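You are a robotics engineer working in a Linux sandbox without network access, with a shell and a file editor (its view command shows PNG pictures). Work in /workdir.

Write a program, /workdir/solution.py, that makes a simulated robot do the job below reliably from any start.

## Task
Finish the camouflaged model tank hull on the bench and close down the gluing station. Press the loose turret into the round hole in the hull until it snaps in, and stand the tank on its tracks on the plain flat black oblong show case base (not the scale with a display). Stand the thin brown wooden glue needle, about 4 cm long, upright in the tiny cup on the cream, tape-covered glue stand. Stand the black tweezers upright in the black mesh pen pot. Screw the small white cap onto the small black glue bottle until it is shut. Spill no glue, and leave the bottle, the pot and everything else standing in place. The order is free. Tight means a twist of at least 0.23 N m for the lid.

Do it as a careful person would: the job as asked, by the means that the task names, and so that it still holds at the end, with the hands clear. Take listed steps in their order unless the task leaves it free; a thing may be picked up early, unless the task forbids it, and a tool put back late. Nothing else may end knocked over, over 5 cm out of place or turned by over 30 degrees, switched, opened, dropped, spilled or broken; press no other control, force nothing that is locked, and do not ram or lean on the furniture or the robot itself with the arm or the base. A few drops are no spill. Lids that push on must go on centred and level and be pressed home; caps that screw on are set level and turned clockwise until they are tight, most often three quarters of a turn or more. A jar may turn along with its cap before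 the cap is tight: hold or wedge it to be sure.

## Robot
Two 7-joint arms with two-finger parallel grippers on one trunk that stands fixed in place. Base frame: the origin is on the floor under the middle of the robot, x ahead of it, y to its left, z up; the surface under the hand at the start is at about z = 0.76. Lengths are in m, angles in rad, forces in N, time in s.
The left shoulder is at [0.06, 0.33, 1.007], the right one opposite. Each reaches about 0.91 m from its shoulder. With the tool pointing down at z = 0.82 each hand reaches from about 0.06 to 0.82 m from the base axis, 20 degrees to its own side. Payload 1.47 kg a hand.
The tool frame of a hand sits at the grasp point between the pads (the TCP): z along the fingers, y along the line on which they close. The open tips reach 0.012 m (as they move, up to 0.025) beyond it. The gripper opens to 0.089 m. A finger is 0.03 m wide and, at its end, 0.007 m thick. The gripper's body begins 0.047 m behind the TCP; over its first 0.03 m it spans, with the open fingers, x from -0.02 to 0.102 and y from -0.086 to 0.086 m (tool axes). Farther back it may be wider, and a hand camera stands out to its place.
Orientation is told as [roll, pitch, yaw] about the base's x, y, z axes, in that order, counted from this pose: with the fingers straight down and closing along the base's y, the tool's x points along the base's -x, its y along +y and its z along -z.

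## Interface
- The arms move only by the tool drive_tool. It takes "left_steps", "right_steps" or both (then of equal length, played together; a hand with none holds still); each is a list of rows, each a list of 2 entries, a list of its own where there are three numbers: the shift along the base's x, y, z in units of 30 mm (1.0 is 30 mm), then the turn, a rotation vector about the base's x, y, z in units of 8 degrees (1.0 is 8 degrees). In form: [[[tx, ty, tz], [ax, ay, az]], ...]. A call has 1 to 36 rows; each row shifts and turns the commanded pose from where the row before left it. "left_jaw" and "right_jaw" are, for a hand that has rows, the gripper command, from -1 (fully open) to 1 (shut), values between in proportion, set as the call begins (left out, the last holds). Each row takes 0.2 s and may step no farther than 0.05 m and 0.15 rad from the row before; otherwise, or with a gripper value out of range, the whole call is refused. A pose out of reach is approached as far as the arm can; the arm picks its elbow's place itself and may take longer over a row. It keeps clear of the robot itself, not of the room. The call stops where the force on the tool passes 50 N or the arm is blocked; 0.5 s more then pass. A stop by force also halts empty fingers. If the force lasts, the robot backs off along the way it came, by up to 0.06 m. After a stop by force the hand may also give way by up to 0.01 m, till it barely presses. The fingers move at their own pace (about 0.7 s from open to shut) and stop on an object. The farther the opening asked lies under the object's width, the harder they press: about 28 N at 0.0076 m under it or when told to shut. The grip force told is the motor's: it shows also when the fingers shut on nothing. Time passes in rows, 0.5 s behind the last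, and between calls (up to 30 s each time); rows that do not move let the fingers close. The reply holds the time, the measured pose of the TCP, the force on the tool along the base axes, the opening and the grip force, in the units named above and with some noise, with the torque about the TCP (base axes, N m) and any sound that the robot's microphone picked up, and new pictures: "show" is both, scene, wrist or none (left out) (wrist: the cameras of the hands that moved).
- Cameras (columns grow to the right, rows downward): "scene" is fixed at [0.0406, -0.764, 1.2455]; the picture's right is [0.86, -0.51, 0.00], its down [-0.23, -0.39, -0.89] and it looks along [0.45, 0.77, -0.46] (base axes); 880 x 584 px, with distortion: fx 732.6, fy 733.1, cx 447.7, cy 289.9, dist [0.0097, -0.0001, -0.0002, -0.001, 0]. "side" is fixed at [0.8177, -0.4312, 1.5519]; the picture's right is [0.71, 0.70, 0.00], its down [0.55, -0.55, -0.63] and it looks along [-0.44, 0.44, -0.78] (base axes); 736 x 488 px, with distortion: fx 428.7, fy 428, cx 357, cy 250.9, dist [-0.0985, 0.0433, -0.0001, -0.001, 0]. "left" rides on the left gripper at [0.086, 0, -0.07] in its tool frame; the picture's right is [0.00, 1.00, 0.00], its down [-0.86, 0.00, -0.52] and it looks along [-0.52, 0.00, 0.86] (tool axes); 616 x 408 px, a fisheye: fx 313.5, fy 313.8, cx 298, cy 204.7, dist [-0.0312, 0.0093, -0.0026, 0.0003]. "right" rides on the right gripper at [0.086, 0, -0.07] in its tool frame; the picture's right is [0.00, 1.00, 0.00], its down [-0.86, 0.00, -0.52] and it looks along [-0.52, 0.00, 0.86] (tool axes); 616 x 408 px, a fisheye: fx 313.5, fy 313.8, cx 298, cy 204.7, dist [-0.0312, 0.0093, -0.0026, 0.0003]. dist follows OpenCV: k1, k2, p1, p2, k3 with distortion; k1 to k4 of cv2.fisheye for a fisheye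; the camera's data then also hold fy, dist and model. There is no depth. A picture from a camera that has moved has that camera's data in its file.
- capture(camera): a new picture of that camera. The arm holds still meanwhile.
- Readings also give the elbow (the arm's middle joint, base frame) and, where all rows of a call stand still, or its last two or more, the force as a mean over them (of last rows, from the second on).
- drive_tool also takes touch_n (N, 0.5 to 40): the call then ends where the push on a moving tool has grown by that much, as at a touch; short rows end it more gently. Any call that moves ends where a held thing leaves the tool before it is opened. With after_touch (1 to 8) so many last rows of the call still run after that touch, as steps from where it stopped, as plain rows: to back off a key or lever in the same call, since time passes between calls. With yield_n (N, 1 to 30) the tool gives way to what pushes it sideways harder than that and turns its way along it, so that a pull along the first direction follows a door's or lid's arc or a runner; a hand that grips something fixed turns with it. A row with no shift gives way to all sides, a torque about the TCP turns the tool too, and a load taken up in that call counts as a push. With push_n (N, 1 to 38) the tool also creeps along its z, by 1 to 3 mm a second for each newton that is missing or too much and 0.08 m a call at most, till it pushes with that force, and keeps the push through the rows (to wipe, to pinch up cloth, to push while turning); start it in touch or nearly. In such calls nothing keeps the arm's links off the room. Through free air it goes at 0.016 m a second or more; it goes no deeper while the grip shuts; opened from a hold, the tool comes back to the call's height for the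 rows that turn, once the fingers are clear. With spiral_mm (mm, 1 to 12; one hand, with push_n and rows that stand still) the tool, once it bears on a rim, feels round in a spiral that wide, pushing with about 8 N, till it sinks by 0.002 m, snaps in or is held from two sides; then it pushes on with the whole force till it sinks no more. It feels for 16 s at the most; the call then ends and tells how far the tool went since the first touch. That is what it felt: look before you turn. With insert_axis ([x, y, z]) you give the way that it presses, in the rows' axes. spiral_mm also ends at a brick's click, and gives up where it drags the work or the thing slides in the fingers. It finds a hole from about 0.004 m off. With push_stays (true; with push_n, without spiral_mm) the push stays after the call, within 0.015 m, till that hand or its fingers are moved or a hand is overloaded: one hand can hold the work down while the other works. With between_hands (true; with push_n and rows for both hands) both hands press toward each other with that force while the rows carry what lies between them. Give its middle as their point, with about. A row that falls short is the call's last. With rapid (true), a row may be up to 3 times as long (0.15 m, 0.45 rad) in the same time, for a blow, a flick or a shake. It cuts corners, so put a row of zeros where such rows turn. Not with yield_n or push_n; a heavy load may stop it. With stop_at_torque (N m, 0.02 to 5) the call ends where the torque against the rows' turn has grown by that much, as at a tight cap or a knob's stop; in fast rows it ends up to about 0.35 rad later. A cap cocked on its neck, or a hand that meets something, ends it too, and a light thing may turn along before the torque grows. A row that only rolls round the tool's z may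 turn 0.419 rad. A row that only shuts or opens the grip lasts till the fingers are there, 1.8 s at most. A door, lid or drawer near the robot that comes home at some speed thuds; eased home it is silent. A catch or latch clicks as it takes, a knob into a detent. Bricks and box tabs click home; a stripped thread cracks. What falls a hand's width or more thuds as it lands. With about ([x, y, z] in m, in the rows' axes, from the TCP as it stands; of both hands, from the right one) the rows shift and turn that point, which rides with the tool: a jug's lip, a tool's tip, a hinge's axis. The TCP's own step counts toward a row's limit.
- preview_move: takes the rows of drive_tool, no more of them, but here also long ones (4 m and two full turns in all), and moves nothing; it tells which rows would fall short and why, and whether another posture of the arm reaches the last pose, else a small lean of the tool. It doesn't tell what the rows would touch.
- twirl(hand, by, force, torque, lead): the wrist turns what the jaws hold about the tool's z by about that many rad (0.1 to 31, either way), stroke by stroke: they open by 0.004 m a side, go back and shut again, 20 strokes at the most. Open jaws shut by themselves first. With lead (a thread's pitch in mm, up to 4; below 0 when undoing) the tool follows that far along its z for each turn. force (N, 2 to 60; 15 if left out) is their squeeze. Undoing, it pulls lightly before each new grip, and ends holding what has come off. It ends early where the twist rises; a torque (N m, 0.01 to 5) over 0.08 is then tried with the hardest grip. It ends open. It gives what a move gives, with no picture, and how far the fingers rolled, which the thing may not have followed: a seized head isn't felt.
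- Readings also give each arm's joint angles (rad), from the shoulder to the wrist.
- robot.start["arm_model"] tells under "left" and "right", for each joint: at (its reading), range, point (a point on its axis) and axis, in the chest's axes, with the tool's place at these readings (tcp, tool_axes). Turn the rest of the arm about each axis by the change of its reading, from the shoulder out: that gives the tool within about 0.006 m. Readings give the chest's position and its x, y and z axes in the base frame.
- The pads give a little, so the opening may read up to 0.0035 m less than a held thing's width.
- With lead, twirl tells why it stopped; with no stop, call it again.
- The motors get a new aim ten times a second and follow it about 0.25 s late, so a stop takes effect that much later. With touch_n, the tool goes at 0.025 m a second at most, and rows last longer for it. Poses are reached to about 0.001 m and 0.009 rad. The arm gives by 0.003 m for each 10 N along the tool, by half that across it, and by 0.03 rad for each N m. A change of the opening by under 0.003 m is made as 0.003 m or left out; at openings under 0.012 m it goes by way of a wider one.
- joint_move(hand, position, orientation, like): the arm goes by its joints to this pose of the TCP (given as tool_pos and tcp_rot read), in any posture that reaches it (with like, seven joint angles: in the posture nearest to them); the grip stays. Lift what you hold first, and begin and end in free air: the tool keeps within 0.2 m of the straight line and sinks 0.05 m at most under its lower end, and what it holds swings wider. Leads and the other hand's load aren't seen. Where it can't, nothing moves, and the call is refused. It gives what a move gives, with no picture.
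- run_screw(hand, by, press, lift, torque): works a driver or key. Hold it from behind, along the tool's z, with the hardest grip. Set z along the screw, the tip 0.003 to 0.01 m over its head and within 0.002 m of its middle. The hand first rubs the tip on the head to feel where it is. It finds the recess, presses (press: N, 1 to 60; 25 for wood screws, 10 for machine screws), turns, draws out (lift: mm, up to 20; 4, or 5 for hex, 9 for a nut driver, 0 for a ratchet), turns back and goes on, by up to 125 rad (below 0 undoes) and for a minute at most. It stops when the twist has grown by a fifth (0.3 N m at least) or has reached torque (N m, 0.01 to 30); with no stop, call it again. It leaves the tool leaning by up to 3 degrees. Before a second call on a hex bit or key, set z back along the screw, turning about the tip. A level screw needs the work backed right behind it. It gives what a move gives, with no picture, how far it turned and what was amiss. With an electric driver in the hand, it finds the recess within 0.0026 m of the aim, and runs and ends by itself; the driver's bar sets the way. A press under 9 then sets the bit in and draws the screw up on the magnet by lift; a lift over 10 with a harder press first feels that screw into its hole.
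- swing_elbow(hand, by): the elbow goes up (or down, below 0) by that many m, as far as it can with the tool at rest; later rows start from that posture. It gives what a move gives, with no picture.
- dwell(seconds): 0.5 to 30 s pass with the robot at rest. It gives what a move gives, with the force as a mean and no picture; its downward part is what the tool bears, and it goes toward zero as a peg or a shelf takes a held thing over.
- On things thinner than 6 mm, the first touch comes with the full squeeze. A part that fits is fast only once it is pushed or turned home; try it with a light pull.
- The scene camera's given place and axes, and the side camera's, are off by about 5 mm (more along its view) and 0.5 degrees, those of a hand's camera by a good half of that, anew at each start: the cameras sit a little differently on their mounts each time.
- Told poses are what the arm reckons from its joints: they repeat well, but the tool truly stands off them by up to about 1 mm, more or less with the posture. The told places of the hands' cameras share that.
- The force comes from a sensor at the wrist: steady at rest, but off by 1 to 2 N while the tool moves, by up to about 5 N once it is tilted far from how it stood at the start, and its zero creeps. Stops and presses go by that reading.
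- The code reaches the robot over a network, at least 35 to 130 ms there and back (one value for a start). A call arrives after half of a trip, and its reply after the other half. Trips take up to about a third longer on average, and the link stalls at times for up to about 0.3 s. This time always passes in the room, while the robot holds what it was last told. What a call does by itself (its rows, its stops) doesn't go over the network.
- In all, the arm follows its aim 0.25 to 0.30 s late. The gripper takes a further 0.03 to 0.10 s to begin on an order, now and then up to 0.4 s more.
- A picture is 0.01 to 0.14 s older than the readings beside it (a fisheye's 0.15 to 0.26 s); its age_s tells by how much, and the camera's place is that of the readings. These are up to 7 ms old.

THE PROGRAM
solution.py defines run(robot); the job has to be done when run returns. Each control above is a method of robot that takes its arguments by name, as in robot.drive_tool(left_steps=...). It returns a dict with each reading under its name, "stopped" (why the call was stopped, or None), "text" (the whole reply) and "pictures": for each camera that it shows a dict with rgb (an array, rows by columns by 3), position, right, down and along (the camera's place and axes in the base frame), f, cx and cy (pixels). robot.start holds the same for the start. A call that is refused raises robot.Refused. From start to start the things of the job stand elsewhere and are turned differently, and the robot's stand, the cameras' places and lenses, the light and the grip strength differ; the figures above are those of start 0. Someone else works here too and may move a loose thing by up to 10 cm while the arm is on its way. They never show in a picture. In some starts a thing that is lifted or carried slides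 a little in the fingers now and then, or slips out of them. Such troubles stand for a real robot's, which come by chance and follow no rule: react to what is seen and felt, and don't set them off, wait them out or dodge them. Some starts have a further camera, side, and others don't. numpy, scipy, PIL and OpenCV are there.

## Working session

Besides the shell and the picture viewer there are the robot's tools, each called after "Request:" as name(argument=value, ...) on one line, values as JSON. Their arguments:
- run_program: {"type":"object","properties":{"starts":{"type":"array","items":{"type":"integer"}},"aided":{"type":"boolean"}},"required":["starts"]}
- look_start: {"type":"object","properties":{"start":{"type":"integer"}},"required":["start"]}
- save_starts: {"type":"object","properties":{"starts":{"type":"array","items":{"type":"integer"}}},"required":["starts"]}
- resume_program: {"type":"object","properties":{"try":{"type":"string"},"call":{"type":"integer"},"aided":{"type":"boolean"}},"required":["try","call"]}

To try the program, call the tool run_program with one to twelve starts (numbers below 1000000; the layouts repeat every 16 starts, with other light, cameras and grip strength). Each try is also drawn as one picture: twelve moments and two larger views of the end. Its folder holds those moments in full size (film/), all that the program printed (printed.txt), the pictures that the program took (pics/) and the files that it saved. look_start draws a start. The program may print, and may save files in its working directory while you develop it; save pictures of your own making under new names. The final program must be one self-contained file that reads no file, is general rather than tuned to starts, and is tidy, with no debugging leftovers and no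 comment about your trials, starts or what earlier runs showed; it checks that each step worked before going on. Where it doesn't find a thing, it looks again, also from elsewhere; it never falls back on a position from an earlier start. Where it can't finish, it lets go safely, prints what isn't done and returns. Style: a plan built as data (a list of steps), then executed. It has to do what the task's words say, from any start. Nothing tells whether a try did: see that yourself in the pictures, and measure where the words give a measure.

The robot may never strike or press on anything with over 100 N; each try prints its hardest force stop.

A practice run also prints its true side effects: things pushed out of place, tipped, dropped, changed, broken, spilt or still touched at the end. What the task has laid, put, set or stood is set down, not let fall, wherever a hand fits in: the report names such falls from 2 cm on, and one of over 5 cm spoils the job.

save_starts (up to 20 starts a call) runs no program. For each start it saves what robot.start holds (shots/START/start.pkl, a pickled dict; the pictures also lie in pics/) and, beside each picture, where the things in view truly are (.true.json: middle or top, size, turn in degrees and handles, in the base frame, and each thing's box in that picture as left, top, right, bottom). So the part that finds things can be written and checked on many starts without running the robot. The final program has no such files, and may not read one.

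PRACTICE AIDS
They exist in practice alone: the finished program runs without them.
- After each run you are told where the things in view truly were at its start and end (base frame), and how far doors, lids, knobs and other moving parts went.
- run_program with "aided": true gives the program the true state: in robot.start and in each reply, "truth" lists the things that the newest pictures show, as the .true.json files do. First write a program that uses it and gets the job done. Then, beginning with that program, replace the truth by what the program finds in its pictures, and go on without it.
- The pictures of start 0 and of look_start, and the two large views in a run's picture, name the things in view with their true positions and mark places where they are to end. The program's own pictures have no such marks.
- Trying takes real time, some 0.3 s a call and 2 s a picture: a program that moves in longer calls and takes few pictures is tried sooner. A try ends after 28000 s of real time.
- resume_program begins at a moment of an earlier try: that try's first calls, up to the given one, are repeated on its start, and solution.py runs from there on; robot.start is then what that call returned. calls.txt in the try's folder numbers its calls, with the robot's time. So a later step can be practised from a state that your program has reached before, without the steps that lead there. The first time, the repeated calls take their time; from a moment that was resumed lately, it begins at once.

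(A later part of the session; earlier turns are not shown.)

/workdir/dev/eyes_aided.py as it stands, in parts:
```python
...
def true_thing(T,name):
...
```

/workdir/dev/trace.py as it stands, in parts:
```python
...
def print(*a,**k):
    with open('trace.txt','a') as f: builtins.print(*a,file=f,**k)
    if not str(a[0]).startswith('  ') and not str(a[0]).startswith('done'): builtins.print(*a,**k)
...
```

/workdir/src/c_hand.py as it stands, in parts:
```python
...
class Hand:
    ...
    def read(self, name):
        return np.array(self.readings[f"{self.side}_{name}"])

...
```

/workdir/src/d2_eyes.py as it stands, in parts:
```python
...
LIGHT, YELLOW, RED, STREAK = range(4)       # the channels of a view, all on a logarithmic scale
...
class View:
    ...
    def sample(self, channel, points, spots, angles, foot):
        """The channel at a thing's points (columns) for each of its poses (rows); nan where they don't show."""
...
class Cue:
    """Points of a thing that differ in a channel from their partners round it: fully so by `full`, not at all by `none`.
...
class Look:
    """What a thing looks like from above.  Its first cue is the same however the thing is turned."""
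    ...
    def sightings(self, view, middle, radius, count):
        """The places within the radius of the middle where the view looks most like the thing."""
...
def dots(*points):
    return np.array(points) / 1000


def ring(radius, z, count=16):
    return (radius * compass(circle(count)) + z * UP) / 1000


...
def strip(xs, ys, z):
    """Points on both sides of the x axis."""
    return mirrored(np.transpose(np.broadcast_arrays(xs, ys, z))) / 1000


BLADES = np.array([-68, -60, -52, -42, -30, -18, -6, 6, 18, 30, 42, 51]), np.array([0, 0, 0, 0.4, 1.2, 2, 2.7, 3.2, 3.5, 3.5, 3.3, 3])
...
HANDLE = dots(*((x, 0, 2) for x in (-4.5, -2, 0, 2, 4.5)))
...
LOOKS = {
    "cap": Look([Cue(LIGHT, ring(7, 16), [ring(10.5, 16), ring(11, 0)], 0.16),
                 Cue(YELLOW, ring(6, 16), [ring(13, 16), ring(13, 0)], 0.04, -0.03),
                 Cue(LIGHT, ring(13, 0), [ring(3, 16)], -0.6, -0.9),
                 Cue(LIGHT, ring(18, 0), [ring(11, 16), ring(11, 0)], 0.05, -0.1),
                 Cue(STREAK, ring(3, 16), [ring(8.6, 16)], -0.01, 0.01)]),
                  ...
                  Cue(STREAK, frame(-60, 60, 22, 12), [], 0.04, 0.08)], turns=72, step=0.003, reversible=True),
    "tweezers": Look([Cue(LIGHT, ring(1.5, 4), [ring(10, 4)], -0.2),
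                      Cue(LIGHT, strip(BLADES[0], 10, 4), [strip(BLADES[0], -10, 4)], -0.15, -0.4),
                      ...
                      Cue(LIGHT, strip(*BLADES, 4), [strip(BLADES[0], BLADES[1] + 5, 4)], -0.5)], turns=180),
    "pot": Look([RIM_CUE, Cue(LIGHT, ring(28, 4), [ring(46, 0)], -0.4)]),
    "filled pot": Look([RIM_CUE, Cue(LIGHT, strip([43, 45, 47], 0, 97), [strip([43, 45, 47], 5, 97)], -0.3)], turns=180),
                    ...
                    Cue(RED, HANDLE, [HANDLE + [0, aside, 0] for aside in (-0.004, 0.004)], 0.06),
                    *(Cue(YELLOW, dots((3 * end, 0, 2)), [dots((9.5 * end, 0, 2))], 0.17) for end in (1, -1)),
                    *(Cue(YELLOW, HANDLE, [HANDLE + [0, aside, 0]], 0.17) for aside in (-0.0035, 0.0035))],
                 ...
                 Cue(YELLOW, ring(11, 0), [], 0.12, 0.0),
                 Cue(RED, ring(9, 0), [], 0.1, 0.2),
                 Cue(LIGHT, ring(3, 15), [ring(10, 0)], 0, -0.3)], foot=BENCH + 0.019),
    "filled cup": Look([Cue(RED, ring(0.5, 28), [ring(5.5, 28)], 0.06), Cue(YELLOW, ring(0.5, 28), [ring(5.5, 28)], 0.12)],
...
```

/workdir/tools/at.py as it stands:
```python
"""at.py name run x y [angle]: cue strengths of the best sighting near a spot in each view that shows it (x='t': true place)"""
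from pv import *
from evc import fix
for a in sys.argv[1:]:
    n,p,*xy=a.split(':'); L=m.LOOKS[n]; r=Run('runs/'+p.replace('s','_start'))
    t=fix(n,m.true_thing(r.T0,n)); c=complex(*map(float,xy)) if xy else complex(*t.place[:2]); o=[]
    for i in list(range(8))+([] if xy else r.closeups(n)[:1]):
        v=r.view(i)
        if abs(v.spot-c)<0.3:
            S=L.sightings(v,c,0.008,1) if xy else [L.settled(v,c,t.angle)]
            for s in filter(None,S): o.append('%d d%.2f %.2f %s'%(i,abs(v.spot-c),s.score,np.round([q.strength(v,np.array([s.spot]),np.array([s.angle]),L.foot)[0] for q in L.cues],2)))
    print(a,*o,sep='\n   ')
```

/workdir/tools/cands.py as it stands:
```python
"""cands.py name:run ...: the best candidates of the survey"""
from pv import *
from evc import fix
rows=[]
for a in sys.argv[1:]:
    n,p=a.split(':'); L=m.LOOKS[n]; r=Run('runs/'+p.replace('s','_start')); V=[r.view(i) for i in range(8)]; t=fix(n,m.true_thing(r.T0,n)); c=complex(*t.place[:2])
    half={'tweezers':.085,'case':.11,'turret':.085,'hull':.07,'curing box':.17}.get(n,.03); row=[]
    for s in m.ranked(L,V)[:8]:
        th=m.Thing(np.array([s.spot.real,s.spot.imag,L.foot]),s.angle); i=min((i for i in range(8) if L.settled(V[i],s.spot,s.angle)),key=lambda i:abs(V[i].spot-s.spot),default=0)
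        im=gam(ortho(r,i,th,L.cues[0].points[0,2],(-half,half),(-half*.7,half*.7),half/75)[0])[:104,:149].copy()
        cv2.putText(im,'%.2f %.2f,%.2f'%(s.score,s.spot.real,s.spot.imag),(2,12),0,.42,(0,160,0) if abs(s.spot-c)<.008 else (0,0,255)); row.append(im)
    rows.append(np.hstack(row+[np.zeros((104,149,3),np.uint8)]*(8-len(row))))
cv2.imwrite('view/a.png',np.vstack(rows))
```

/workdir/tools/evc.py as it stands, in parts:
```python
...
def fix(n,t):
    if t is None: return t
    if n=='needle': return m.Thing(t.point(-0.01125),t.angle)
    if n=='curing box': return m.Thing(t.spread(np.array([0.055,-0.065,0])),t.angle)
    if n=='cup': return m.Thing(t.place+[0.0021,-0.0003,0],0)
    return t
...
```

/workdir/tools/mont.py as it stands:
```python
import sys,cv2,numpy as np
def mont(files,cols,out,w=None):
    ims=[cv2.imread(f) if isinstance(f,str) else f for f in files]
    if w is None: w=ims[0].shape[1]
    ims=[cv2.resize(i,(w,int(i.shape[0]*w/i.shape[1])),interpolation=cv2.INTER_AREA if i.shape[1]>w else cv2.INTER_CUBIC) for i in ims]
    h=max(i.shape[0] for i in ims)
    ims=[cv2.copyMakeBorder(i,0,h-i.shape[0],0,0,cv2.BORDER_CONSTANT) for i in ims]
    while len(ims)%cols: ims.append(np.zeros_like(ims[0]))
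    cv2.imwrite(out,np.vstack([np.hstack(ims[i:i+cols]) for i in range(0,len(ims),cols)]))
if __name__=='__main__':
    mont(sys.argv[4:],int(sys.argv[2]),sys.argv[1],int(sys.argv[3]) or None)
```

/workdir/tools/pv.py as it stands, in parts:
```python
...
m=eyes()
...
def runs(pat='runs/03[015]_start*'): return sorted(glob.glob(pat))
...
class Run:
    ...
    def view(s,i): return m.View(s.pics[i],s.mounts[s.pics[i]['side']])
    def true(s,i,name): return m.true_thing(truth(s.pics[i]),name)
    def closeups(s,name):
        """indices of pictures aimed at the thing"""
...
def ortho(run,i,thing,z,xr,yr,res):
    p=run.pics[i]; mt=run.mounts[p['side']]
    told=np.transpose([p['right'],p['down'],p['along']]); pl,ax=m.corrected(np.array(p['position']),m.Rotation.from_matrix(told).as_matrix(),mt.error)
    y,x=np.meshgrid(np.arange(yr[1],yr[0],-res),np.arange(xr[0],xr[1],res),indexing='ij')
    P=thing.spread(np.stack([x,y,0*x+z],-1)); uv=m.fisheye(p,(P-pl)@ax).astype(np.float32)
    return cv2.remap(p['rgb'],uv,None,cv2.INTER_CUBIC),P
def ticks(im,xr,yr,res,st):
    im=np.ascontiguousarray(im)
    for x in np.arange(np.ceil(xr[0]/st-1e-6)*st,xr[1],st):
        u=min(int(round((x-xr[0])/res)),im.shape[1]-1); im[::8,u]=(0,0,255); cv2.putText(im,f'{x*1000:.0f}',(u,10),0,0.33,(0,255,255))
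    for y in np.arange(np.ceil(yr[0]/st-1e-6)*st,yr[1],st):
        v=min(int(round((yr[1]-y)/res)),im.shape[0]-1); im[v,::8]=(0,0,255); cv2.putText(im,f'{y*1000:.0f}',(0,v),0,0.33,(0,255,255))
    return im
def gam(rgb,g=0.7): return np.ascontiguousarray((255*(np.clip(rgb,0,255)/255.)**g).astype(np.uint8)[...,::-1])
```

View /workdir/view/a.png

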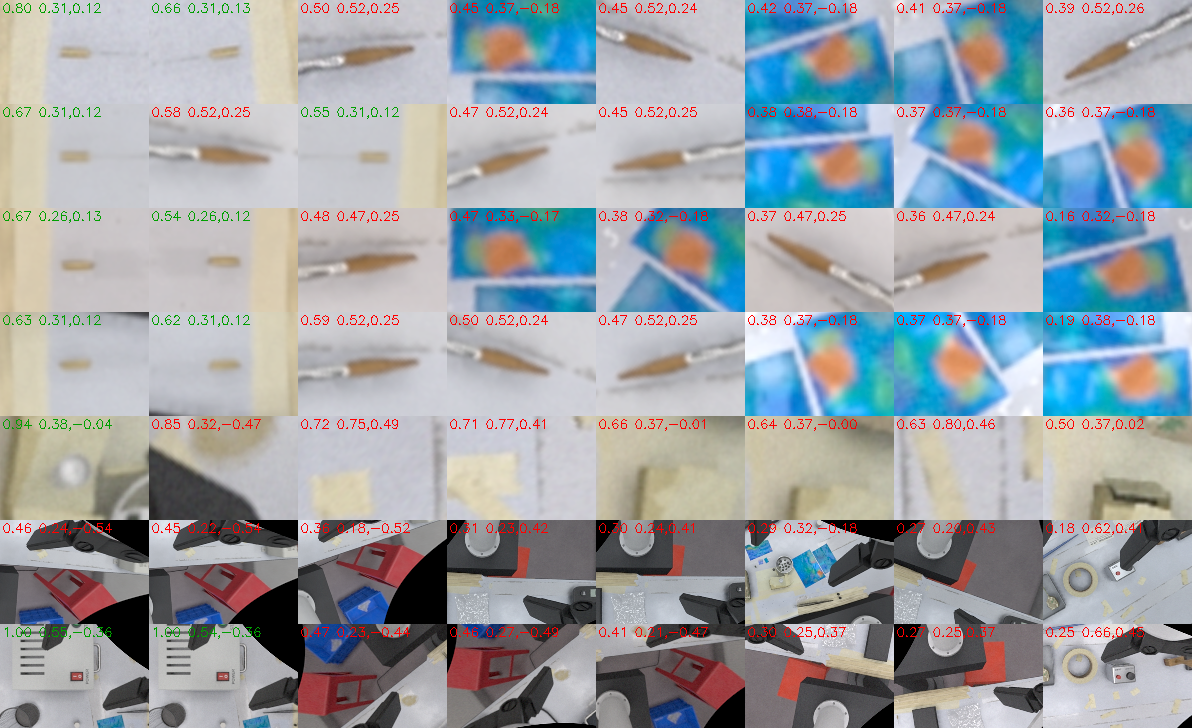

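```bash
cd /workdir && export OMP_NUM_THREADS=1 && python tools/at.py needle:031s6 needle:031s6:0.52:0.302 cup:035s10:0.214:0.169 cup:035s10
```

```text
needle:031s6
   0 d0.16 0.45 [1.   1.   1.   0.66 0.93 1.   1.   0.85 0.86]
   3 d0.08 0.67 [1.   1.   1.   0.72 1.   1.   1.   0.97 0.96]
   13 d0.01 1.00 [1. 1. 1. 1. 1. 1. 1. 1. 1.]
needle:031s6:0.52:0.302
   1 d0.07 0.70 [1.   0.93 0.86 0.88 1.   1.   1.   1.   0.99]
cup:035s10:0.214:0.169
   0 d0.20 0.93 [0.99 0.97 0.98 0.97]
   3 d0.14 0.50 [0.5  1.   0.99 1.  ]
cup:035s10
   2 d0.27 0.79 [0.89 0.89 1.   0.97]
   3 d0.09 1.00 [1.   0.99 1.   1.  ]
   6 d0.27 0.76 [0.87 0.87 1.   1.  ]
   7 d0.11 0.93 [1.   0.91 1.   1.  ]
   11 d0.00 0.94 [1.   1.   1.   0.91]
```

```bash
cd /workdir && export OMP_NUM_THREADS=1 && cat > /tmp/col.py <<'E'
import sys; sys.path.insert(0,'/workdir/tools')
from pv import *
from evc import fix
L=m.LOOKS['needle']
for path in runs()[::2]:
    r=Run(path); t=fix('needle',m.true_thing(r.T0,'needle')); c=complex(*t.place[:2]); o=[]
    for c,idx in ((c,[3]+r.closeups('needle')[:1]),(c+(0.469-0.262)+(0.252-0.125)*1j,[1,2])):
        for i in idx:
            v=r.view(i); S=L.sightings(v,c,0.012,1)
            if not S: continue
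            s=S[0]; ps=(np.array([s.spot]),np.array([s.angle]),L.foot)
            o.append('%d %s'%(i,np.round([np.mean(v.sample(ch,m.HANDLE,*ps))-np.mean(v.sample(ch,m.HANDLE+[0,.005,0],*ps))/2-np.mean(v.sample(ch,m.HANDLE-[0,.005,0],*ps))/2 for ch in range(3)],2)))
    print(path[5:],*o)
E
python /tmp/col.py; python - <<'E'
import sys; sys.path.insert(0,'/workdir/tools')
from pv import *
r=Run('runs/030_start1'); r2=Run('runs/035_start10')
cv2.imwrite('view/a.png',np.vstack([np.hstack([gam(r.pics[i]['rgb'],1) for i in (4,5)]),np.hstack([gam(r2.pics[i]['rgb'],1) for i in (0,5)])]))
E
```

```text
030_start1 3 [-0.25  0.32  0.11] 20 [-0.06  0.53  0.17] 1 [-0.23  0.38  0.18] 2 [-0.3   0.39  0.2 ]
031_start3 3 [-0.13  0.27  0.1 ] 12 [-0.03  0.52  0.16] 1 [-0.18  0.46  0.23]
031_start6 3 [-0.22  0.24  0.09] 13 [-0.13  0.52  0.15] 1 [-0.21  0.55  0.27]
035_start11 3 [-0.24  0.34  0.11] 12 [-0.06  0.52  0.15] 1 [-0.29  0.39  0.2 ]
035_start13 3 [-0.16  0.35  0.11] 12 [-0.04  0.52  0.15] 1 [-0.31  0.41  0.21]
035_start15 3 [-0.15  0.3   0.1 ] 12 [-0.13  0.5   0.15] 1 [-0.18  0.51  0.25] 2 [-0.17  0.49  0.25]
035_start5 3 [-0.17  0.29  0.1 ] 12 [-0.06  0.51  0.16] 1 [-0.17  0.55  0.27]
035_start7 3 [-0.17  0.33  0.1 ] 12 [-0.06  0.51  0.15] 1 [-0.23  0.5   0.25]
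035_start9 3 [-0.16  0.3   0.1 ] 12 [-0.07  0.5   0.16] 1 [-0.2   0.43  0.21] 2 [-0.25  0.47  0.25]
```

View /workdir/view/a.png

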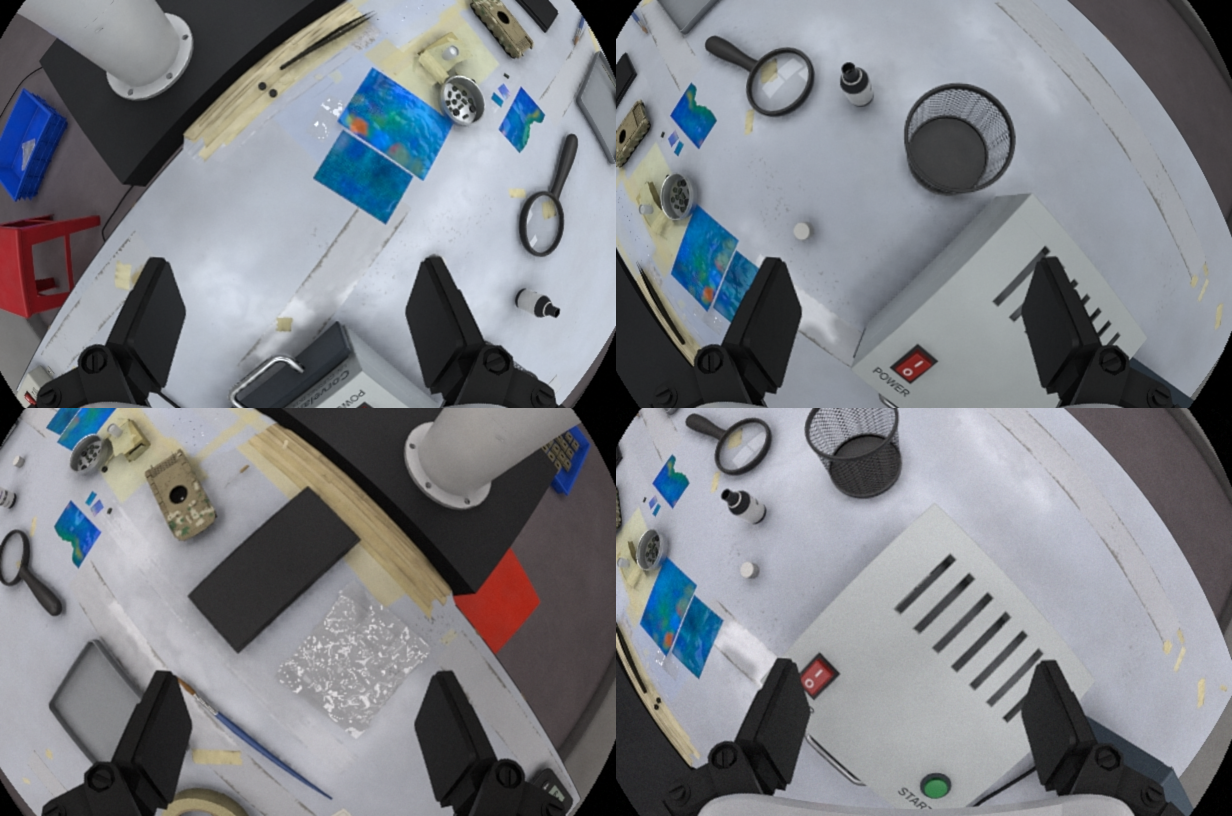

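```bash
cd /workdir && export OMP_NUM_THREADS=1 && python - <<'E'
s=open('src/d2_eyes.py').read()
s=s.replace('''                    *(Cue(YELLOW, dots((3 * end''','''                    Cue(RED, HANDLE, [ring(9, 0, 5)], 0.16, 0.27),
                    *(Cue(YELLOW, dots((3 * end''')
s=s.replace('''                 Cue(RED, ring(9, 0), [], 0.1, 0.2),
''','''                 Cue(RED, ring(9, 0), [], 0.02, 0.07),
''')
open('src/d2_eyes.py','w').write(s)
E
python tools/evs.py needle,cup,tweezers; python tools/evc.py needle,cup,tweezers
```

```text
needle      true min 0.54 med 0.68 | false max 0.38 med 0.34 | err max 3.2 | cpu 1.7 | worst 035s6 0.57/0.38@(0.520,0.290) 031s6 0.54/0.33@(0.521,0.292) 035s14 0.59/0.37@(0.471,0.291)
cup         true min 0.89 med 0.92 | false max 0.70 med 0.45 | err max 3.6 | cpu 0.9 | worst 035s10 0.91/0.70@(0.323,0.013)near 035s14 0.91/0.54@(0.322,0.005)near 035s8 0.93/0.53@(0.746,0.552)
tweezers    true min 0.00 med 0.68 | false max 0.56 med 0.36 | err max 5.7 | cpu 7.1 | worst 031s3 0.00/0.48@(0.223,-0.135)near 035s14 0.29/0.30@(0.573,-0.318) 035s12 0.32/0.29@(0.640,-0.389)
needle        n20 min 0.84 (031s3:12) med 1.00 alt-gap 0.13 (031s3:12) neg 0.00 | own [0.1 0.3 0.2] sd [0.6 0.6 0.5] | hand [0.1 0.3] sd [0.6 0.6] | max 1.5 (035s12:12) 1 deg
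cup           n22 min 0.93 (035s10:11) med 0.99 alt-gap 0.53 (035s14:11) neg 0.00 | own [-0.5  0.3  0. ] sd [0.7 0.5 0. ] | hand [-0.2 -0.1] sd [0.7 0.7] | max 2.0 (031s6:12) 0 deg
tweezers      n19 min 0.40 (035s12:20) med 0.77 alt-gap 0.12 (035s12:20) neg 0.00 | own [0.8 1.7 0.1] sd [1.4 0.7 0.4] | hand [0.3 0.9] sd [1.6 1.7] | max 5.1 (035s8:20) 1 deg
```

```bash
cd /workdir && export OMP_NUM_THREADS=1 && python tools/at.py tweezers:031s3 tweezers:035s14 tweezers:035s12 tweezers:035s8; python - <<'E'
import sys; sys.path.insert(0,'/workdir/tools')
from pv import *
ims=[]
for p in ('031_start3','035_start14','035_start12','035_start8','030_start1','035_start9'):
    r=Run('runs/'+p); i=r.closeups('tweezers')[0]; t=r.true(i,'tweezers'); xr,yr=(-.09,.09),(-.025,.025)
    ims.append(ticks(gam(ortho(r,i,t,0.004,xr,yr,.0003)[0]),xr,yr,.0003,.01)[:166,:600])
cv2.imwrite('view/a.png',np.vstack([np.hstack(ims[k:k+2]) for k in (0,2,4)]))
E
```

```text
tweezers:031s3
   20 d0.00 0.72 [0.89 1.   0.78 1.   1.   1.  ]
tweezers:035s14
   4 d0.18 0.29 [0.56 0.56 0.96 1.   1.   0.94]
   22 d0.00 0.45 [0.89 0.75 0.68 1.   1.   0.98]
tweezers:035s12
   4 d0.21 0.30 [0.83 0.75 0.61 1.   0.96 0.81]
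   7 d0.11 0.34 [0.67 0.82 0.72 1.   0.99 0.83]
   20 d0.00 0.40 [0.97 0.82 0.61 1.   0.94 0.84]
tweezers:035s8
   4 d0.05 0.40 [0.97 0.83 0.92 0.69 0.9  0.84]
   20 d0.00 0.49 [0.85 0.92 0.87 0.76 1.   0.92]
```

View /workdir/view/a.png

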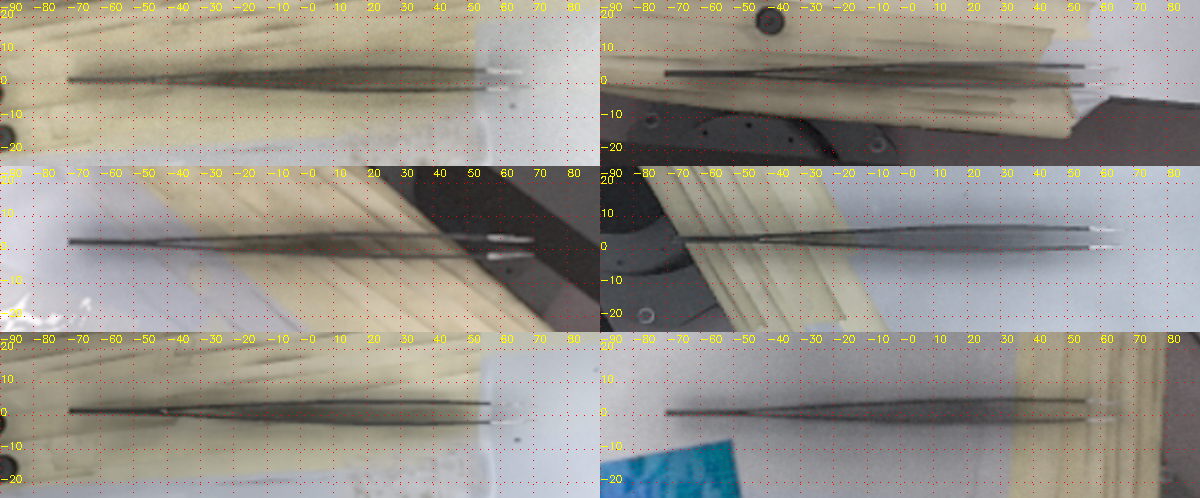

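```bash
cd /workdir && export OMP_NUM_THREADS=1 && python - <<'E'
s=open('src/d2_eyes.py').read()
a=s.index('    "tweezers": Look('); b=s.index('    "pot": Look')
s=s[:a]+'''    "tweezers": Look([Cue(LIGHT, ring(1.5, 4), [ring(10, 4)], -0.15, 0.15),
                      Cue(LIGHT, strip(BLADES[0][7:], BLADES[1][7:], 4), [strip(BLADES[0][7:], 0, 4)], -0.1, 0.7),
                      Cue(LIGHT, strip([-67, -67], 0, 4), [strip([-73, -78], 0, 4)], -0.3, 0.8),
                      Cue(LIGHT, strip([51, 51], 3, 4), [strip([58, 63], 3, 4)], -0.3, 0.6),
                      Cue(LIGHT, strip([-64, -58, -52, -46], 0, 4), [strip([-64, -58, -52, -46], 3, 4)], -0.35),
                      *(Cue(LIGHT, blade, [outside], -0.45) for blade, outside in
                        zip(np.split(strip(*BLADES, 4), 2), np.split(strip(BLADES[0], BLADES[1] + 5, 4), 2)))], turns=180),
'''+s[b:]
open('src/d2_eyes.py','w').write(s)
E
python tools/evs.py tweezers; python tools/evc.py tweezers;python tools/cands.py tweezers:031s3 tweezers:035s14 tweezers:035s12 tweezers:035s8 tweezers:035s5 && echo ok
```

```text
tweezers    true min 0.00 med 0.87 | false max 0.72 med 0.36 | err max 5.1 | cpu 4.1 | worst 031s3 0.00/0.41@(0.224,-0.132)near 035s12 0.46/0.44@(0.218,-0.140)near 031s6 0.84/0.72@(0.275,-0.080)near
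tweezers      n19 min 0.51 (035s12:20) med 0.90 alt-gap 0.24 (035s12:20) neg 0.00 | own [0.9 1.7 0.1] sd [1.5 0.8 0.4] | hand [0.6 0.9] sd [1.7 1.7] | max 6.2 (035s8:20) 1 deg
ok
```

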